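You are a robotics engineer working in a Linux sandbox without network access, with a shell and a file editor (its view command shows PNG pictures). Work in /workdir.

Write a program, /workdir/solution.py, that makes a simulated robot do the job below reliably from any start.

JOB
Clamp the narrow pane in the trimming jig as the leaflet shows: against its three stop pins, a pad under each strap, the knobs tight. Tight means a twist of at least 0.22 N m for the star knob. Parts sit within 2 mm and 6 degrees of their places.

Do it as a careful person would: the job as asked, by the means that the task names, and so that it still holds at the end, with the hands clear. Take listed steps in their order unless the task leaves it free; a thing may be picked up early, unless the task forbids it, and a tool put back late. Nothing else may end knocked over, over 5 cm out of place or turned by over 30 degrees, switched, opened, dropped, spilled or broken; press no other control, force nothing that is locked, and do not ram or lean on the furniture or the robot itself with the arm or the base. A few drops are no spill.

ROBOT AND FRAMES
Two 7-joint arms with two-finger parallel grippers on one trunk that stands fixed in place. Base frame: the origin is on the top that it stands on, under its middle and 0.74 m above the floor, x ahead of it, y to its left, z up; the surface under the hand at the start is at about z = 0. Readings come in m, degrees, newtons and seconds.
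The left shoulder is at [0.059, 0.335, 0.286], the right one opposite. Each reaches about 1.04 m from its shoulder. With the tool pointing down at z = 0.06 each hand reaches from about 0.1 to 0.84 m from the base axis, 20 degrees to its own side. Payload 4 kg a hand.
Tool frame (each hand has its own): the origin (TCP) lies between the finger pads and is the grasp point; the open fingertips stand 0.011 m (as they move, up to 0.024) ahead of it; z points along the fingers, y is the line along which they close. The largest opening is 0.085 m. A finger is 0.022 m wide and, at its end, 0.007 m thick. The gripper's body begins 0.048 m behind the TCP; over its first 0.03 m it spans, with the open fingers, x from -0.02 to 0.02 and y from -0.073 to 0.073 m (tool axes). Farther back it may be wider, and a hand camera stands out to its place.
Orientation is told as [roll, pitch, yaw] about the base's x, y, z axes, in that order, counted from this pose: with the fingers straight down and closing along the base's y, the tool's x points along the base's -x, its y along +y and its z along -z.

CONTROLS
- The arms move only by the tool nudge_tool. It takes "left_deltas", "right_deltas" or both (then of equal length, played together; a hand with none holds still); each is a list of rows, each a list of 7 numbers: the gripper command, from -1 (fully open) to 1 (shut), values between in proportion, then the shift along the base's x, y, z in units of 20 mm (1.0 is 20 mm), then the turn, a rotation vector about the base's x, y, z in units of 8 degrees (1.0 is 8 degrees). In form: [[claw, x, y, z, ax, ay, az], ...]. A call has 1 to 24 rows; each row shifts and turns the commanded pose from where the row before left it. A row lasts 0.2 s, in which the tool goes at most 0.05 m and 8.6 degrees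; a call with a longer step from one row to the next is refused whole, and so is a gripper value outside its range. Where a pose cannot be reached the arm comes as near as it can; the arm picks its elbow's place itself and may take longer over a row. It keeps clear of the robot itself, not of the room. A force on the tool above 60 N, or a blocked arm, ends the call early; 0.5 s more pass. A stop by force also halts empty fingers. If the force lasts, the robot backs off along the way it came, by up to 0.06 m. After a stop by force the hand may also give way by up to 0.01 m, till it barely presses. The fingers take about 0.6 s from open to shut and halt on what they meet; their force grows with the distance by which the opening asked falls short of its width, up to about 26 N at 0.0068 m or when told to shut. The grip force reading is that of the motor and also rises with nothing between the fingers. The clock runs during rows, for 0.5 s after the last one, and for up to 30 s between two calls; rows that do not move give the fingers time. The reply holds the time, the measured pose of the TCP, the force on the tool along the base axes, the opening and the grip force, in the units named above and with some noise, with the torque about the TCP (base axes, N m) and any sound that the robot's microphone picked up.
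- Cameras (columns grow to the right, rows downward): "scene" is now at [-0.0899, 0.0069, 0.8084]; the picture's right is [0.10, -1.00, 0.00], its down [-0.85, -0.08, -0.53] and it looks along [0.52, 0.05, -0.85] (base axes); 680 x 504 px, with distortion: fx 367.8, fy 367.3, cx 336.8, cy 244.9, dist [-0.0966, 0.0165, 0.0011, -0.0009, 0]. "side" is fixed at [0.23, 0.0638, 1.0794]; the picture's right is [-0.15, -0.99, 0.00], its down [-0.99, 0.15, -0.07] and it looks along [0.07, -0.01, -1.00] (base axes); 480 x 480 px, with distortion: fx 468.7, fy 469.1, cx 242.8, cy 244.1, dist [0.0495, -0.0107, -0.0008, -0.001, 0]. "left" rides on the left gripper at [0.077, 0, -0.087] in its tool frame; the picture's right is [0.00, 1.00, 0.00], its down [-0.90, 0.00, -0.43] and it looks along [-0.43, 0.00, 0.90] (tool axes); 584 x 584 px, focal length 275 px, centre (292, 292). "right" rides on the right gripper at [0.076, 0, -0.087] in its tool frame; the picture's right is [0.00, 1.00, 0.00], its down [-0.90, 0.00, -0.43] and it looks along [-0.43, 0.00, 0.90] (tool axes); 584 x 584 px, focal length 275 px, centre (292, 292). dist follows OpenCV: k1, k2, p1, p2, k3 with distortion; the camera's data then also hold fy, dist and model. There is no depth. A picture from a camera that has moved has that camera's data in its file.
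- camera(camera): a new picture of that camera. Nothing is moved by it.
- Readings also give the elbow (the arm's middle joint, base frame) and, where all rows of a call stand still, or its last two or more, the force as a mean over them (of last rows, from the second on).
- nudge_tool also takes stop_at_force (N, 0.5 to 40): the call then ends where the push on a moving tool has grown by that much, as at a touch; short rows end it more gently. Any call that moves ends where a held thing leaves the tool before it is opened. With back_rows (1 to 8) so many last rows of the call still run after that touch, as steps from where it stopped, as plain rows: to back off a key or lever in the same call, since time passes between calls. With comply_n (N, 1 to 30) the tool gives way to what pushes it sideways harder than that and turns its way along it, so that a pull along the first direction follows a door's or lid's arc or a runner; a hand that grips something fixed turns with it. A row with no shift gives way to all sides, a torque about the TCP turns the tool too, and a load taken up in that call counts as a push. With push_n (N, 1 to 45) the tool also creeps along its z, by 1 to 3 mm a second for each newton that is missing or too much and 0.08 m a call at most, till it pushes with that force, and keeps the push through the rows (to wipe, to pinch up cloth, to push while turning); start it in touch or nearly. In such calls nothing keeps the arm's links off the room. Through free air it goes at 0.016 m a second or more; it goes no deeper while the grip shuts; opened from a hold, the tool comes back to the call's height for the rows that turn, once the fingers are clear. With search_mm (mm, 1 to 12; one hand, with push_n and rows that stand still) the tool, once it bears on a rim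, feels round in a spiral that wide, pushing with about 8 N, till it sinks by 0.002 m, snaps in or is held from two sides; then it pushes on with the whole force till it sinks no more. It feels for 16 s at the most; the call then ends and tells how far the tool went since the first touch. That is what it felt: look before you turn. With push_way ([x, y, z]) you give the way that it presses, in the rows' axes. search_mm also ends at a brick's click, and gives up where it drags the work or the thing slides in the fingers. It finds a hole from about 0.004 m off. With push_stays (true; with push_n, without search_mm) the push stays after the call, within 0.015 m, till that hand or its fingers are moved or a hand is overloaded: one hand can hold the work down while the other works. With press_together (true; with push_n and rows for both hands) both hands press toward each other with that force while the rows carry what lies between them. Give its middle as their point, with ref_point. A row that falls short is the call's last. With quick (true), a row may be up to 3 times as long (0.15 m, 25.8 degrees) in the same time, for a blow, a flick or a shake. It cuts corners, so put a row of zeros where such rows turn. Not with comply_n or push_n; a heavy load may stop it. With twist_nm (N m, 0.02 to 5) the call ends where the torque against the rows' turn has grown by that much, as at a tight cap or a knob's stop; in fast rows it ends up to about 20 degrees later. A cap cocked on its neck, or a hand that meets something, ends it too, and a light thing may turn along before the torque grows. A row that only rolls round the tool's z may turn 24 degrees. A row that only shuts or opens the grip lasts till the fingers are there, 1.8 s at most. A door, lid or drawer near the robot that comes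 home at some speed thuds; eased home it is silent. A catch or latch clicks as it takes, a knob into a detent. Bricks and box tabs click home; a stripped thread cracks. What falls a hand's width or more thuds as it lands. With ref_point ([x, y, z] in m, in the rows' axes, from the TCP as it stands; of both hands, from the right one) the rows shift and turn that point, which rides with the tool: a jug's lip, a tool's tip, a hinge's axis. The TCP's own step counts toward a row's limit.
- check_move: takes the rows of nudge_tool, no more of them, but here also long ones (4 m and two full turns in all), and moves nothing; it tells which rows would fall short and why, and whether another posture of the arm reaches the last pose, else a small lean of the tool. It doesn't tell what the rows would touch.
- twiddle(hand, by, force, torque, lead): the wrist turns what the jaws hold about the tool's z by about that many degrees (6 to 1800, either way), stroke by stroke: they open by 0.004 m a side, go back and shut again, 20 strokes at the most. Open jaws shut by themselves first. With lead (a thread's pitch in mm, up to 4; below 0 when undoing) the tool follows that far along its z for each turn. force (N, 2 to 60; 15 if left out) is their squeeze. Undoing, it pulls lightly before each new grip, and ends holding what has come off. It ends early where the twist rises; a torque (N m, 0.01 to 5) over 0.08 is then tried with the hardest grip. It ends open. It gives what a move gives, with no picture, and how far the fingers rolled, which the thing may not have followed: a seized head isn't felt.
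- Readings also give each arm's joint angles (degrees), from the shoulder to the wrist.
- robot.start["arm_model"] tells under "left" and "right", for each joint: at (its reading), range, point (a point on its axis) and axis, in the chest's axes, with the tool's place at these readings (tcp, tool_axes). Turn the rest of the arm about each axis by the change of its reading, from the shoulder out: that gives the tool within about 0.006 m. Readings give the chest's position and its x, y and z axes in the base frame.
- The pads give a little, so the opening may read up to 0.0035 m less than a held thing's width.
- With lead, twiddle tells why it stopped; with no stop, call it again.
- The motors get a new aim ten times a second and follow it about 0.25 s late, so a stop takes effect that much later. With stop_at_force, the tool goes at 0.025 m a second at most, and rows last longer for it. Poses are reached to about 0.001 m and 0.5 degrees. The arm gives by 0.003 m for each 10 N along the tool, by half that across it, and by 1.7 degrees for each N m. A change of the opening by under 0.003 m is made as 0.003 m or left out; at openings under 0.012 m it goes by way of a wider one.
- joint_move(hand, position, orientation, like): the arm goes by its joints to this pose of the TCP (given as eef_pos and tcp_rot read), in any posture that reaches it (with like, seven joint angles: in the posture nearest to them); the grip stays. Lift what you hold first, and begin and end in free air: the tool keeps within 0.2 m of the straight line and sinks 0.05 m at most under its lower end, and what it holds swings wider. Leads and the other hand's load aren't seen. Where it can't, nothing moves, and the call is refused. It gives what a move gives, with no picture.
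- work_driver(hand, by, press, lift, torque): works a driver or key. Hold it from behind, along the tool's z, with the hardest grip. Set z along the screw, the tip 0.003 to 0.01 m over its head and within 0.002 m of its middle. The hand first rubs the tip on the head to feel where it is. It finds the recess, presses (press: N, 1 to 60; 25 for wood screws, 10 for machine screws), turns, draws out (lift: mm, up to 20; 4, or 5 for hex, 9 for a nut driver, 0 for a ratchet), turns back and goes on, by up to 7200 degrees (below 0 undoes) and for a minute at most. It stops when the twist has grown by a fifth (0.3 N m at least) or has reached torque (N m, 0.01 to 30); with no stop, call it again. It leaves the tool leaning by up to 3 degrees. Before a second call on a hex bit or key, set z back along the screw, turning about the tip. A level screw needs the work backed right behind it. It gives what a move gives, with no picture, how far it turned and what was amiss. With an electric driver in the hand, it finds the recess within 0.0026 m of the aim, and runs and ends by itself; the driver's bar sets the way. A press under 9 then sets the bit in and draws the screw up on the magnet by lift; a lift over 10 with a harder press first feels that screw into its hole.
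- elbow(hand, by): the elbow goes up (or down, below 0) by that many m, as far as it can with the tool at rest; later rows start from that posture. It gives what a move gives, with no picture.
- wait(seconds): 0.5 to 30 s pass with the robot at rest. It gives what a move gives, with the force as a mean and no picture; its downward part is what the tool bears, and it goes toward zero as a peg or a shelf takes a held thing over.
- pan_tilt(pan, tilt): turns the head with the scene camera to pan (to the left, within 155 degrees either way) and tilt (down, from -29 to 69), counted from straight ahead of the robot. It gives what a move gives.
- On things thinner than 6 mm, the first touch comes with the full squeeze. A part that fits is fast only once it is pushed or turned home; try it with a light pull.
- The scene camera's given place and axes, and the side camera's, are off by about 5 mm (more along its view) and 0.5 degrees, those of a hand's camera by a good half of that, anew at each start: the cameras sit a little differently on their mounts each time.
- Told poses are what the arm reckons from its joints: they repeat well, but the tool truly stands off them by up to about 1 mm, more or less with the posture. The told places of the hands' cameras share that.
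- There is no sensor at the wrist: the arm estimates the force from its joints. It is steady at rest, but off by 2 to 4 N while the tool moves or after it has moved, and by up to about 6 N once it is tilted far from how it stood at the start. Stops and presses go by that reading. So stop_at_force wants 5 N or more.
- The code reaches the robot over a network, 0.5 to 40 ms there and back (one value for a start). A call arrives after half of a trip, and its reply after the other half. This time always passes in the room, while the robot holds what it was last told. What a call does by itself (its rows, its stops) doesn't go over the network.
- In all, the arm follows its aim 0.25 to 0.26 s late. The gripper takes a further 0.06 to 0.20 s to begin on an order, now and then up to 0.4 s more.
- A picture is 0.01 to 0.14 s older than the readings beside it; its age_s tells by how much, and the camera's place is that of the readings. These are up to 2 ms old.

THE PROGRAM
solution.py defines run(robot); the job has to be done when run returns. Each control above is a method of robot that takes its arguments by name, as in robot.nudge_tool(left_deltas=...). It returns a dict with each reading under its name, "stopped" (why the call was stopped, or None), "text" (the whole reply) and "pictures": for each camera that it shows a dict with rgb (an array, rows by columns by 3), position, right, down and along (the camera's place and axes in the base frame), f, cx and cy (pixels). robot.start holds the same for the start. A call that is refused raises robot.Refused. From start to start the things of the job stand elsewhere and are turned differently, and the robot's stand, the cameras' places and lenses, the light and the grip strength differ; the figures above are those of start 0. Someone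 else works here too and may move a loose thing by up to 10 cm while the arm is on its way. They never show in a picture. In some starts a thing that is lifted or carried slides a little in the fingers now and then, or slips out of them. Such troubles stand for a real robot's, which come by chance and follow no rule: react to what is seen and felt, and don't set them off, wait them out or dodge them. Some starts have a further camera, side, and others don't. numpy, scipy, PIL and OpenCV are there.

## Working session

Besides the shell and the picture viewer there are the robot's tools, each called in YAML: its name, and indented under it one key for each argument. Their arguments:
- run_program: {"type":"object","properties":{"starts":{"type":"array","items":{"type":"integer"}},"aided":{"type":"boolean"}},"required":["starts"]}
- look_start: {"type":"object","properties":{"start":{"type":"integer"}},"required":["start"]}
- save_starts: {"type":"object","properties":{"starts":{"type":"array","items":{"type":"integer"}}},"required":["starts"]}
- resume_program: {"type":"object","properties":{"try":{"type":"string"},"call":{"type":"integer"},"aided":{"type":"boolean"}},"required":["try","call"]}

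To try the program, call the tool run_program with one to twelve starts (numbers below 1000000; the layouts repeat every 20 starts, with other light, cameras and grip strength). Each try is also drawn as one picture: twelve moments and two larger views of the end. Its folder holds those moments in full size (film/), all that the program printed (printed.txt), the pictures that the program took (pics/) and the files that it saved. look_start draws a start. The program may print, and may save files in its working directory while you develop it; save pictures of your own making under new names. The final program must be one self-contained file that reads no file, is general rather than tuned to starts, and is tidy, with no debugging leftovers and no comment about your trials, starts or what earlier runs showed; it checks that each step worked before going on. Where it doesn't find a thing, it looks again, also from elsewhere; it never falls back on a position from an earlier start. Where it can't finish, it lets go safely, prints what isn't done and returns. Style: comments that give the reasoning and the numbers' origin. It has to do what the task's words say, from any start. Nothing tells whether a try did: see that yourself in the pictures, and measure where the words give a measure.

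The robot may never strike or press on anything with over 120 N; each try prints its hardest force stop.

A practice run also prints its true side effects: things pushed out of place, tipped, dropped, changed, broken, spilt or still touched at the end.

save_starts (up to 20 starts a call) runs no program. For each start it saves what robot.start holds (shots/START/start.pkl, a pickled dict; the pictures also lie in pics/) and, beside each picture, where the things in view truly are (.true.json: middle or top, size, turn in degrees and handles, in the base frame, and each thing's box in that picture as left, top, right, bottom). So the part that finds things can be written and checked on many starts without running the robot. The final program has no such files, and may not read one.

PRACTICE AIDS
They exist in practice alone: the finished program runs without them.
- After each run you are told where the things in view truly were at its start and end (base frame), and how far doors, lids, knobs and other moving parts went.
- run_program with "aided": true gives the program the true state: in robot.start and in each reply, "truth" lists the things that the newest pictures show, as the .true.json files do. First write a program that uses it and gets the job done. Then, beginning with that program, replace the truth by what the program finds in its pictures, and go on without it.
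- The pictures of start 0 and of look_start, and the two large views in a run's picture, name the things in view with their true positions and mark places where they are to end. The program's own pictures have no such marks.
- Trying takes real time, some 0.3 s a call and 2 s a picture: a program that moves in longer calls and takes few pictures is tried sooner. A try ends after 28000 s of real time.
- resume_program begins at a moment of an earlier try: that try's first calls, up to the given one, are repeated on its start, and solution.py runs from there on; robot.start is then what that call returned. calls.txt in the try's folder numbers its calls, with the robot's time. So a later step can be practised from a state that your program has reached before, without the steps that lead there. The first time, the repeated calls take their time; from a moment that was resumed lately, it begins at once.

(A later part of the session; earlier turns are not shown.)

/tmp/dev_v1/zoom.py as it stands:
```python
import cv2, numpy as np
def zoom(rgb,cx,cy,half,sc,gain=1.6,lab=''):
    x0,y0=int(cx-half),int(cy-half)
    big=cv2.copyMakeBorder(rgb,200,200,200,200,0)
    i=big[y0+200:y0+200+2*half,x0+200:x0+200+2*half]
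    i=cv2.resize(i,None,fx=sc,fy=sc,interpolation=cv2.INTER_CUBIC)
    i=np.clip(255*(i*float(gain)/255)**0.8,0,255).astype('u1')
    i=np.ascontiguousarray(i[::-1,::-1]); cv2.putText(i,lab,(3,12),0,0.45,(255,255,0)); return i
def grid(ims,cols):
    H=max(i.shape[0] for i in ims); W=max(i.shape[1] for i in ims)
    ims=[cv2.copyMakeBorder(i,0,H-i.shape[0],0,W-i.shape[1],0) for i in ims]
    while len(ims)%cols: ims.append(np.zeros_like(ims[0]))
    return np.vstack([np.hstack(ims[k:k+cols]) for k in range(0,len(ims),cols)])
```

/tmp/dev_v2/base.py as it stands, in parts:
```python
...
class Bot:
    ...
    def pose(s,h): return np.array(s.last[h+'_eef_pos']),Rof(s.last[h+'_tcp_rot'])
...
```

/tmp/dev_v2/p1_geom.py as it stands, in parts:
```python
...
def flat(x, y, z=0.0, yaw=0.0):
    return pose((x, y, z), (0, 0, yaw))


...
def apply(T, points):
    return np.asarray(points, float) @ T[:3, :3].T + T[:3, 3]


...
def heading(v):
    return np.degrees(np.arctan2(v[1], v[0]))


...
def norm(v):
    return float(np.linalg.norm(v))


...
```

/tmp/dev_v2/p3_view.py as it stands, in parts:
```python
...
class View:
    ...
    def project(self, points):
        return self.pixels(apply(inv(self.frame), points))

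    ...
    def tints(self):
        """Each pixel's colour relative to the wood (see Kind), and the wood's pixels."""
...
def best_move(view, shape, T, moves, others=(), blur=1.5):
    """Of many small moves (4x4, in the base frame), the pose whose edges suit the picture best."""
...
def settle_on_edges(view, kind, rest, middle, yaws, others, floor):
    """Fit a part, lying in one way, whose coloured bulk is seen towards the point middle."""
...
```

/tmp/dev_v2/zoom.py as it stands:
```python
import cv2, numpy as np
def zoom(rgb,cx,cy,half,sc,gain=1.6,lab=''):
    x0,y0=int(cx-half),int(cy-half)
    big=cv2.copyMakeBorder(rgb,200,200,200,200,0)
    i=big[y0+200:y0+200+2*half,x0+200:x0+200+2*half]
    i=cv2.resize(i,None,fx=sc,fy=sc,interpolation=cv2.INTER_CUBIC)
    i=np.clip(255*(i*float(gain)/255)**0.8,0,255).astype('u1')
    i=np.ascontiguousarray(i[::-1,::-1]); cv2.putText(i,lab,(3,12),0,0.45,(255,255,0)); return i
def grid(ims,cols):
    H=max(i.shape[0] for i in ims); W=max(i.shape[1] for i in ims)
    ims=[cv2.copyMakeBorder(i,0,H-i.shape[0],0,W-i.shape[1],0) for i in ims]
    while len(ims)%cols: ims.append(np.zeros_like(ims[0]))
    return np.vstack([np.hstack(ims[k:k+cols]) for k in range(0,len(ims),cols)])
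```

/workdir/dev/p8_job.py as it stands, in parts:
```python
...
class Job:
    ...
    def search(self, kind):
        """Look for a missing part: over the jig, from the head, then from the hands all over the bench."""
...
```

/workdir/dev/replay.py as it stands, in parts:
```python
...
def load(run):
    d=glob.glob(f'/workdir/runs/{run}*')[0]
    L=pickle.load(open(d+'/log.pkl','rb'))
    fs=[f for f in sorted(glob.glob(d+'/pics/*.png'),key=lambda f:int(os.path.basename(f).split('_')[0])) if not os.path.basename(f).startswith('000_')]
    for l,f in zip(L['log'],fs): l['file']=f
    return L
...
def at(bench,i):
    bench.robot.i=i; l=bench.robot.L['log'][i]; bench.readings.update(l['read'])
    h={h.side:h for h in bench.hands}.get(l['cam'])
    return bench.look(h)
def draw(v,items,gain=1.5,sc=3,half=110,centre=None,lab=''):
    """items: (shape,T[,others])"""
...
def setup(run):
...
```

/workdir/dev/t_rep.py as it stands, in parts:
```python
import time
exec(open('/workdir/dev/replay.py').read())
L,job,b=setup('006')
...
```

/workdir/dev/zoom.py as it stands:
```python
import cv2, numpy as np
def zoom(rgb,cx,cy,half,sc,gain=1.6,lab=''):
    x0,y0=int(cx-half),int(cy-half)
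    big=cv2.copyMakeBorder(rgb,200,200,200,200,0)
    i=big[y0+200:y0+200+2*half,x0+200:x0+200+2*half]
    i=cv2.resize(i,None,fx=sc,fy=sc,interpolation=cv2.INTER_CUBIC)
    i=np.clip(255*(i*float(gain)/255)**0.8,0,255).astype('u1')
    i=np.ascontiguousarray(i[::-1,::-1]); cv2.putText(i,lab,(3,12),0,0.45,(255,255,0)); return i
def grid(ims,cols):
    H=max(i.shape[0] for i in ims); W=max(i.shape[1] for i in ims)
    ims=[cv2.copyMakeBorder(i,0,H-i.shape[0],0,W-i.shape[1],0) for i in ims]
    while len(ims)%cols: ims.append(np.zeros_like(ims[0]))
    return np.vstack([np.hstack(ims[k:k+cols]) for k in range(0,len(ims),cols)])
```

View /tmp/m.png

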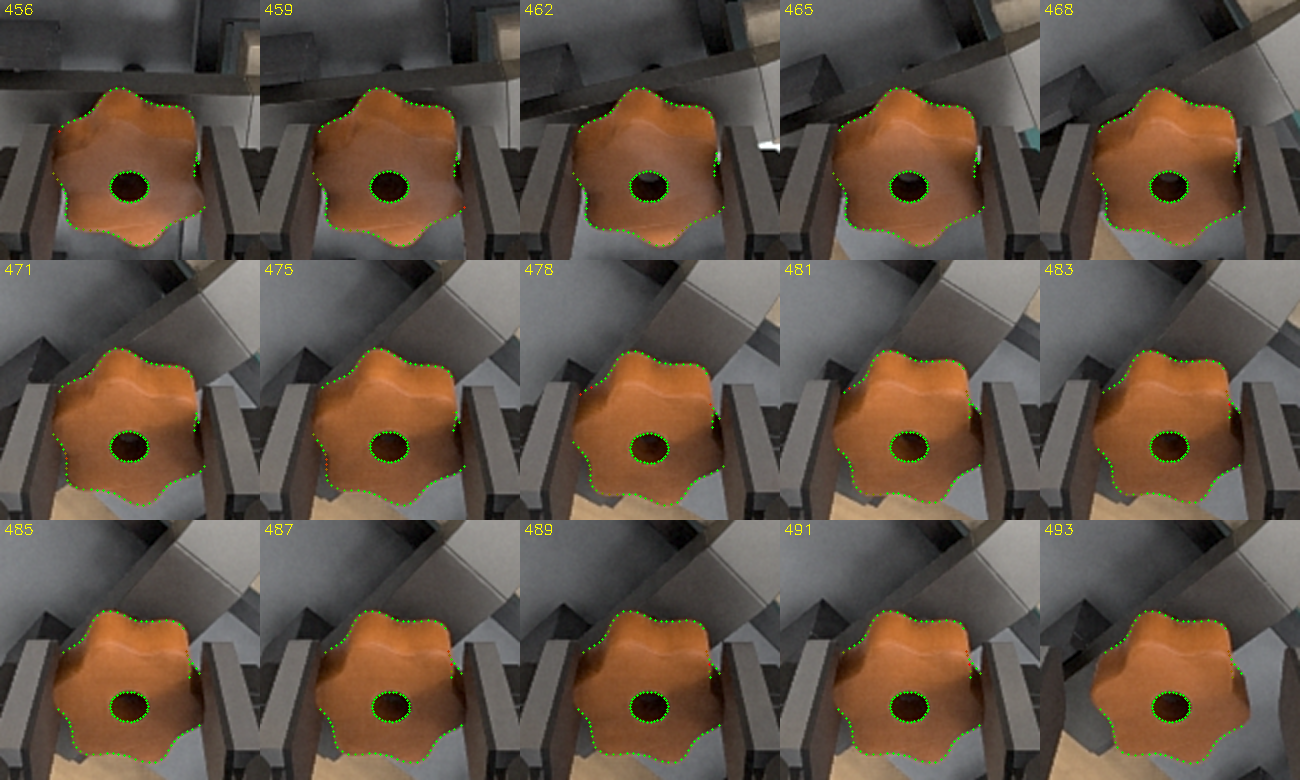

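```bash
cd /workdir && cat > /tmp/a.py <<'E'
import re
exec(open('/workdir/dev/replay.py').read())
for run in ('008_start0','008_start1','008_start2','008_start5','008_start6','008_start7'):
    L,job,b=setup(run); print(run)
    lines=open(f'runs/{run}/printed.txt').read().split('\n')
    last=None; tw=''
    for l in lines:
        if l.startswith('== '): name=l[3:].split(' t=')[0]
        m=re.search(r'\[pic (\d+)',l)
        if m: pic=int(m.group(1))
        if 'twiddle' in l: tw=re.sub(r"'t': [\d.]+, ",'',l[15:].split('}')[0])[:130]
        if 'gauge' in l:
            seat=[s for s in b.seats if s.name==name][0]
            v=at(b,pic); z0=float(l.split(']')[1].split()[0])
            T0=b.jig@seat.pose
            moves=np.array([T0 @ flat(0, 0, z0 - THREAD, turn) @ inv(T0) for turn in range(0, 60, 2)])
            T,q=fit([v], KNOB.shape, best_move(v, KNOB.shape, T0, moves, blur=1.0)[0], (0.7, 0.7, 0.5, 0, 0, 10), reaches=(2, 1.2, 1))
            a=heading(T[:,0])%60
            if z0<35: print('  ',name,z0,'%.1f'%a,'turned %.1f'%((last-a+5)%60-5),round(q,2),tw)
            last=a; tw=''
E
python3 /tmp/a.py
```

```text
008_start0
   left star knob 33.89 11.1 turned 9.9 0.92 'stopped': None, 'fingers rolled': 850.0, 'strokes': 6
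   left star knob 32.17 2.1 turned 9.0 0.92 'stopped': 'it turns too hard, or the strokes slip, at about 0.36 N m', 'fingers rolled': 450.0, 'strokes': 5
   left star knob 32.32 0.7 turned 1.4 0.91 'stopped': 'the twist at the wrist rose to the torque asked for', 'fingers rolled': 143.0, 'strokes': 5
   right star knob 33.97 31.1 turned -0.6 0.93 'stopped': None, 'fingers rolled': 840.0, 'strokes': 6
   right star knob 32.07 57.5 turned 33.6 0.91 'stopped': 'the twist at the wrist rose to the torque asked for', 'fingers rolled': 493.0, 'strokes': 7
   right star knob 32.21 57.5 turned -0.0 0.92 'stopped': 'the twist at the wrist rose to the torque asked for', 'fingers rolled': 1.0, 'strokes': 2
008_start1
   left star knob 33.79 40.5 turned 9.5 0.9 'stopped': None, 'fingers rolled': 850.0, 'strokes': 6
   left star knob 32.26 34.7 turned 5.7 0.91 'stopped': 'the twist at the wrist rose to the torque asked for', 'fingers rolled': 449.0, 'strokes': 5
   left star knob 32.28 25.8 turned 9.0 0.86 'stopped': 'it turns too hard, or the strokes slip, at about 0.37 N m', 'fingers rolled': 195.0, 'strokes': 5
   left star knob 32.28 24.0 turned 1.8 0.92 'stopped': 'the twist at the wrist rose to the torque asked for', 'fingers rolled': 137.0, 'strokes': 4
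008_start2
   left star knob 33.96 13.2 turned 23.2 0.85 'stopped': None, 'fingers rolled': 864.0, 'strokes': 6
   left star knob 32.09 31.4 turned 41.8 0.87 'stopped': 'the twist at the wrist rose to the torque asked for', 'fingers rolled': 429.0, 'strokes': 4
   left star knob 32.35 26.5 turned 4.9 0.86 'stopped': 'the twist at the wrist rose to the torque asked for', 'fingers rolled': 168.0, 'strokes': 5
   right star knob 33.85 12.3 turned 23.9 0.85 'stopped': None, 'fingers rolled': 864.0, 'strokes': 6
   right star knob 32.28 34.7 turned 37.5 0.84 'stopped': 'the twist at the wrist rose to the torque asked for', 'fingers rolled': 452.0, 'strokes': 5
   right star knob 32.34 34.4 turned 0.4 0.91 
   right star knob 32.25 31.6 turned 2.8 0.91 'stopped': 'the twist at the wrist rose to the torque asked for', 'fingers rolled': 16.0, 'strokes': 2
008_start5
   left star knob 33.85 12.0 turned 25.0 0.82 'stopped': None, 'fingers rolled': 864.0, 'strokes': 6
   left star knob 32.15 28.9 turned 43.0 0.89 'stopped': 'the twist at the wrist rose to the torque asked for', 'fingers rolled': 451.0, 'strokes': 4
   left star knob 32.29 29.2 turned -0.3 0.93 
   left star knob 32.28 29.0 turned 0.3 0.89 'stopped': 'the twist at the wrist rose to the torque asked for', 'fingers rolled': 1.0, 'strokes': 2
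   right star knob 33.88 42.6 turned 24.7 0.82 'stopped': None, 'fingers rolled': 864.0, 'strokes': 6
   right star knob 32.05 60.0 turned 42.7 0.87 'stopped': 'the twist at the wrist rose to the torque asked for', 'fingers rolled': 451.0, 'strokes': 4
   right star knob 32.25 59.8 turned 0.1 0.91 
   right star knob 32.5 58.3 turned 1.5 0.9 'stopped': 'the twist at the wrist rose to the torque asked for', 'fingers rolled': 17.0, 'strokes': 2
008_start6
   left star knob 33.93 10.6 turned 9.2 0.91 'stopped': None, 'fingers rolled': 850.0, 'strokes': 6
   left star knob 32.39 53.5 turned 17.1 0.9 'stopped': 'the twist at the wrist rose to the torque asked for', 'fingers rolled': 451.0, 'strokes': 6
   left star knob 32.17 55.9 turned -2.4 0.9 'stopped': 'the twist at the wrist rose to the torque asked for', 'fingers rolled': 1.0, 'strokes': 2
   right star knob 34.01 29.9 turned 0.4 0.9 'stopped': None, 'fingers rolled': 840.0, 'strokes': 6
   right star knob 32.22 52.3 turned 37.6 0.89 'stopped': 'the twist at the wrist rose to the torque asked for', 'fingers rolled': 492.0, 'strokes': 6
   right star knob 32.05 45.1 turned 7.3 0.93 'stopped': None, 'fingers rolled': 358.0, 'strokes': 8
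   right star knob 32.11 46.1 turned -1.0 0.92 'stopped': 'the twist at the wrist rose to the torque asked for', 'fingers rolled': 1.0, 'strokes': 2
008_start7
   left star knob 33.85 12.2 turned 24.7 0.89 'stopped': None, 'fingers rolled': 864.0, 'strokes': 6
   left star knob 32.37 28.6 turned 43.7 0.94 'stopped': 'the twist at the wrist rose to the torque asked for', 'fingers rolled': 432.0, 'strokes': 4
   left star knob 32.35 21.4 turned 7.1 0.86 'stopped': 'the twist at the wrist rose to the torque asked for', 'fingers rolled': 8.0, 'strokes': 2
   right star knob 33.9 0.9 turned 0.0 0.91 'stopped': None, 'fingers rolled': 840.0, 'strokes': 6
   right star knob 32.19 30.4 turned 30.6 0.89 'stopped': 'the twist at the wrist rose to the torque asked for', 'fingers rolled': 493.0, 'strokes': 6
   right star knob 32.26 32.7 turned -2.3 0.92 'stopped': 'the twist at the wrist rose to the torque asked for', 'fingers rolled': 2.0, 'strokes': 2
```

```bash
cd /workdir && sed -n 108,200p runs/007_start4/printed.txt | grep -v "hop \|judge" | sed -e 's/things:.*\(stop pin[^;]*\).*/things: \1/' | cut -c1-150; cat > /tmp/a.py <<'E'
exec(open('/workdir/dev/replay.py').read())
L,job,b=setup('007_start4')
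ims=[]
for i in range(24,46):
    l=L['log'][i]
    if l['cam']=='scene': continue
    v=at(b,i); h={h.side:h for h in b.hands}[l['cam']]
    red=PIN.tint(*v.tints[:3]).astype('u1')
    n,_,st,c=cv2.connectedComponentsWithStats(red)
    if n<2: continue
    tip=v.project(apply(h.tool,(0,0,60)))
    k=1+np.argmin([norm(c[k]-tip)+1e3*(st[k,4]<40) for k in range(1,n)])
    ims.append(draw(v,[],centre=c[k],half=50,sc=2.6,lab=str(i),gain=1.2))
ims+=[0*ims[0]]*24
cv2.imwrite('/tmp/m.png',np.vstack([np.hstack(ims[k:k+6]) for k in (0,6,12,18)]))
E
python3 /tmp/a.py
```

```text
   pick stop pin upright [490. 352.  24.] left lean 0 cost 0.0 spare 12
      [pic 25 call 129]
      things: stop pin [489. 353.  24.] 1.00/0.92
      [pic 26 call 132]
      two views [ 0.07 -0.32 -0.4 ] 0.9 [489.  352.3  -0.4] 0.0
      gripped 18.0 [-1.   2.1  1.5]
      [pic 27 call 137]
      load kept [ 0.3  -0.03  0.  ] 0.26 slid [ 0.33 -0.25 10.25] [ 0.  -4.5 -0. ] 0.81 17.5
      SLID
   put stop pin in right stop pin [316. -52.  59.] lean 5 cost 0.7 spare 12
      stopped: stopped (left hand): the held thing left the tool; the commanded pose is now the measured one
Trouble: the stop pin slipped out of the left hand.
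== right stop pin t=228
Trouble: the left arm fell short of [476. 302. 154.].
== right stop pin t=230
      [pic 28 call 142]
      things: stop pin ON ITS SIDE [494. 300.   9.] 0.72/0.71
      jig [-1.35  1.73 -0.19] -0.29 0.33
== right stop pin t=232
   pick stop pin on its side [494. 300.   9.] left lean 60 cost 7.1 spare 12
      [pic 29 call 146]
      things: stop pin ON ITS SIDE [495. 300.   9.] 0.83/0.70
      [pic 30 call 149]
      two views [-0.25 -0.19 -1.08] 0.68 [501.6 276.9   7.9] -64.1
      gripped 17.5 [0.8 4.  1.7]
      [pic 31 call 154]
      load kept [-0.29  0.26  0.  ] 0.68 slid [0.79 0.17 1.77] [ -0.  -15.6  -0. ] 0.7 17.5
   put stop pin in right stop pin [304. -51.  53.] lean 30 cost 5.4 spare 12
      [pic 32 call 160]
      load kept [-1.49 -0.43 -0.  ] 0.47 slid [-0.58 -0.13 -2.53] [ 0.  2. -0.] 0.53 17.5
      SLID
      [pic 33 call 162]
      load kept [ 0.4  -0.27  0.  ] 0.51 slid [ 7.08  0.26 -9.59] [  0.1 -17.8  -0. ] 0.43 17.5
      jig [ 0.04 -0.13  0.2 ] -0.48 0.68
      lowered [ 0.09 -0.62  2.51] [-1.   3.1  0.2] False
      [pic 34 call 172]
      jig [-0.1   0.09  0.34] -0.44 0.77
== right stop pin t=294
      [pic 35 call 175]
      jig [ 0.49 -0.17 -0.03] -0.4 0.83
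      [pic 36 call 178]
      jig [0.42 0.16 0.18] -0.36 0.88
      [pic 37 call 181]
      jig [ 0.21 -0.04  0.33] -0.35 0.88
      [pic 38 call 184]
      jig [ 0.17 -0.09  0.05] -0.33 0.84
      things: star knob [ 380. -281.   18.] 1.00/0.82; pad [ 310. -285.   11.] 0.95/0.77; pane [276. 311.   7.] 0.90/0.68; pin block [406. 271.  19.] 
== right stop pin t=317
   pick stop pin upright [323. -52.  30.] left lean 0 cost 1.4 spare 12
      [pic 39 call 187]
      things: star knob [ 380. -281.   18.] 1.00/0.82; pad [ 310. -285.   11.] 0.95/0.77; pane [276. 311.   7.] 0.90/0.68; pin block [406. 271.  19.] 
      [pic 40 call 190]
      two views [ 0.17 -0.21  0.19] 0.72 [322.9 -52.    6.2] -0.4
      gripped 18.0 [-0.9  1.6  0.5]
      [pic 41 call 195]
      load kept [-0.52  0.54  0.  ] 0.71 slid [-0.57  0.41  0.16] [ 0.1 -3.1  0. ] 0.74 18.0
   put stop pin in right stop pin [319. -50.  49.] lean 0 cost 0.4 spare 12
      [pic 42 call 198]
      load kept [0.12 0.07 0.  ] 0.7 slid [-0.7  -0.03  1.41] [ 0.  -1.2  0. ] 0.75 18.0
      [pic 43 call 200]
      load kept [0.02 0.14 0.  ] 0.63 slid [ 0.51  0.13 -0.48] [ 0.1 -5.3  0. ] 0.63 18.0
      jig [-0.01 -0.51  0.09] -0.37 0.82
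      lowered [-0.03  0.16  2.  ] [-0.8  1.5 -0.2] False
      [pic 44 call 210]
      jig [ 0.35 -0.07  0.16] -0.35 0.83
```

View /tmp/m.png

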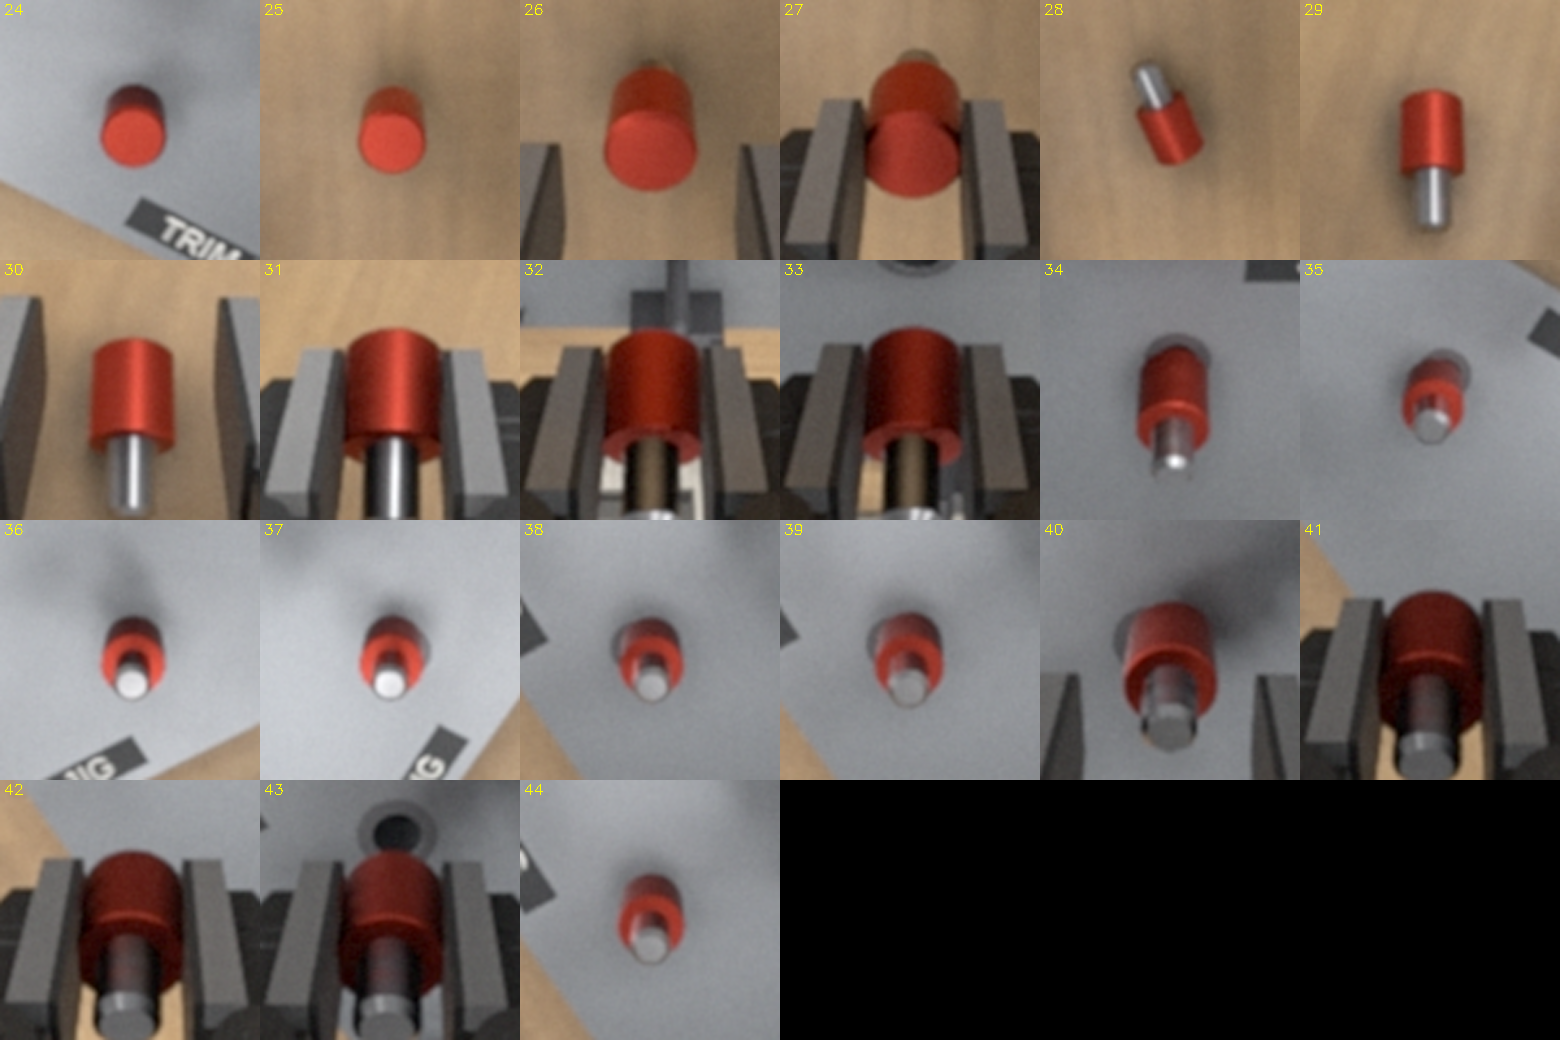

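```bash
cd /workdir && cat > /tmp/a.py <<'E'
exec(open('/workdir/dev/replay.py').read())
L,job,b=setup('007_start4')
ims=[]
for i in (28,29,30):
    v=at(b,i)
    rest=PIN.rests[1]
    res=[]
    for yaw in range(0,360,18):
        t=settle_on_edges(v,PIN,rest,np.array([495,300,9.]),[yaw],[],0)
        res.append((t.quality,yaw,t))
    print(i,[(y,round(q,2)) for q,y,t in res])
    res.sort(key=lambda r:-r[0])
    a=res[0][2]; o=[r[2] for r in res if r[2].T[:3,2]@a.T[:3,2]<0][0]
    for t in (a,o):
        T,q=fit([v],PIN.shape,t.T,(5,5,2,10,10,10),frame=pose(t.middle))
        print(t.quality,t.T[:3,2],q,T[:3,2],T[:3,3])
        ims.append(draw(v,[(PIN.shape,t.T)],centre=v.project(t.middle),half=50,sc=5,lab='%d %.2f'%(i,t.quality),gain=1.2))
cv2.imwrite('/tmp/m.png',np.vstack([np.hstack(ims[k::2]) for k in (0,1)]))
E
python3 /tmp/a.py; grep -o "stop pin ON ITS SIDE[^;]*" runs/007_start4/printed.txt | sort | uniq -c; python3 - <<'E'
import json,glob
f=sorted(glob.glob('/workdir/shots/4/pics/*scene*.true.json'))[0]
for t in json.load(open(f)):
    if 'pin' in str(t): print(t)
E
```

```text
28 [(0, np.float64(0.3)), (18, np.float64(0.51)), (36, np.float64(0.48)), (54, np.float64(0.42)), (72, np.float64(0.31)), (90, np.float64(0.71)), (108, np.float64(0.71)), (126, np.float64(0.7)), (144, np.float64(0.39)), (162, np.float64(0.34)), (180, np.float64(0.39)), (198, np.float64(0.4)), (216, np.float64(0.4)), (234, np.float64(0.42)), (252, np.float64(0.34)), (270, np.float64(0.69)), (288, np.float64(0.69)), (306, np.float64(0.45)), (324, np.float64(0.39)), (342, np.float64(0.36))]
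0.7098873755952811 [-0.26  0.97  0.  ] 0.7697648636245628 [-0.27  0.96  0.07] [501.   276.3    5.51]
0.6884262198939447 [ 0.31 -0.95  0.  ] 0.7019309941664544 [ 0.31 -0.95  0.09] [487.14 321.66   5.9 ]
29 [(0, np.float64(0.39)), (18, np.float64(0.36)), (36, np.float64(0.34)), (54, np.float64(0.4)), (72, np.float64(0.27)), (90, np.float64(0.67)), (108, np.float64(0.69)), (126, np.float64(0.69)), (144, np.float64(0.39)), (162, np.float64(0.35)), (180, np.float64(0.3)), (198, np.float64(0.35)), (216, np.float64(0.34)), (234, np.float64(0.28)), (252, np.float64(0.32)), (270, np.float64(0.62)), (288, np.float64(0.69)), (306, np.float64(0.69)), (324, np.float64(0.38)), (342, np.float64(0.31))]
0.6931764732439026 [-0.29  0.96  0.  ] 0.7715825477157098 [-0.29  0.95  0.11] [502.   276.89   4.04]
0.6918660540761348 [ 0.3  -0.95  0.  ] 0.7129735001058178 [ 0.3  -0.95  0.03] [488.04 322.02   6.62]
30 [(0, np.float64(0.36)), (18, np.float64(0.39)), (36, np.float64(0.36)), (54, np.float64(0.36)), (72, np.float64(0.26)), (90, np.float64(0.68)), (108, np.float64(0.69)), (126, np.float64(0.68)), (144, np.float64(0.29)), (162, np.float64(0.36)), (180, np.float64(0.42)), (198, np.float64(0.39)), (216, np.float64(0.37)), (234, np.float64(0.29)), (252, np.float64(0.25)), (270, np.float64(0.75)), (288, np.float64(0.75)), (306, np.float64(0.5)), (324, np.float64(0.31)), (342, np.float64(0.34))]
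0.7491777269550429 [ 0.28 -0.96  0.  ] 0.7771492199930163 [ 0.28 -0.96 -0.  ] [487.94 322.47   7.32]
0.6878162458697884 [-0.27  0.96  0.  ] 0.8092489747528058 [-0.28  0.95  0.12] [501.3  276.84   3.92]
      1 stop pin ON ITS SIDE [419. 167.   9.] 0.94/0.82
      1 stop pin ON ITS SIDE [420. 169.   9.] 0.94/0.78
      1 stop pin ON ITS SIDE [494. 300.   9.] 0.72/0.71
      1 stop pin ON ITS SIDE [495. 300.   9.] 0.83/0.70
```

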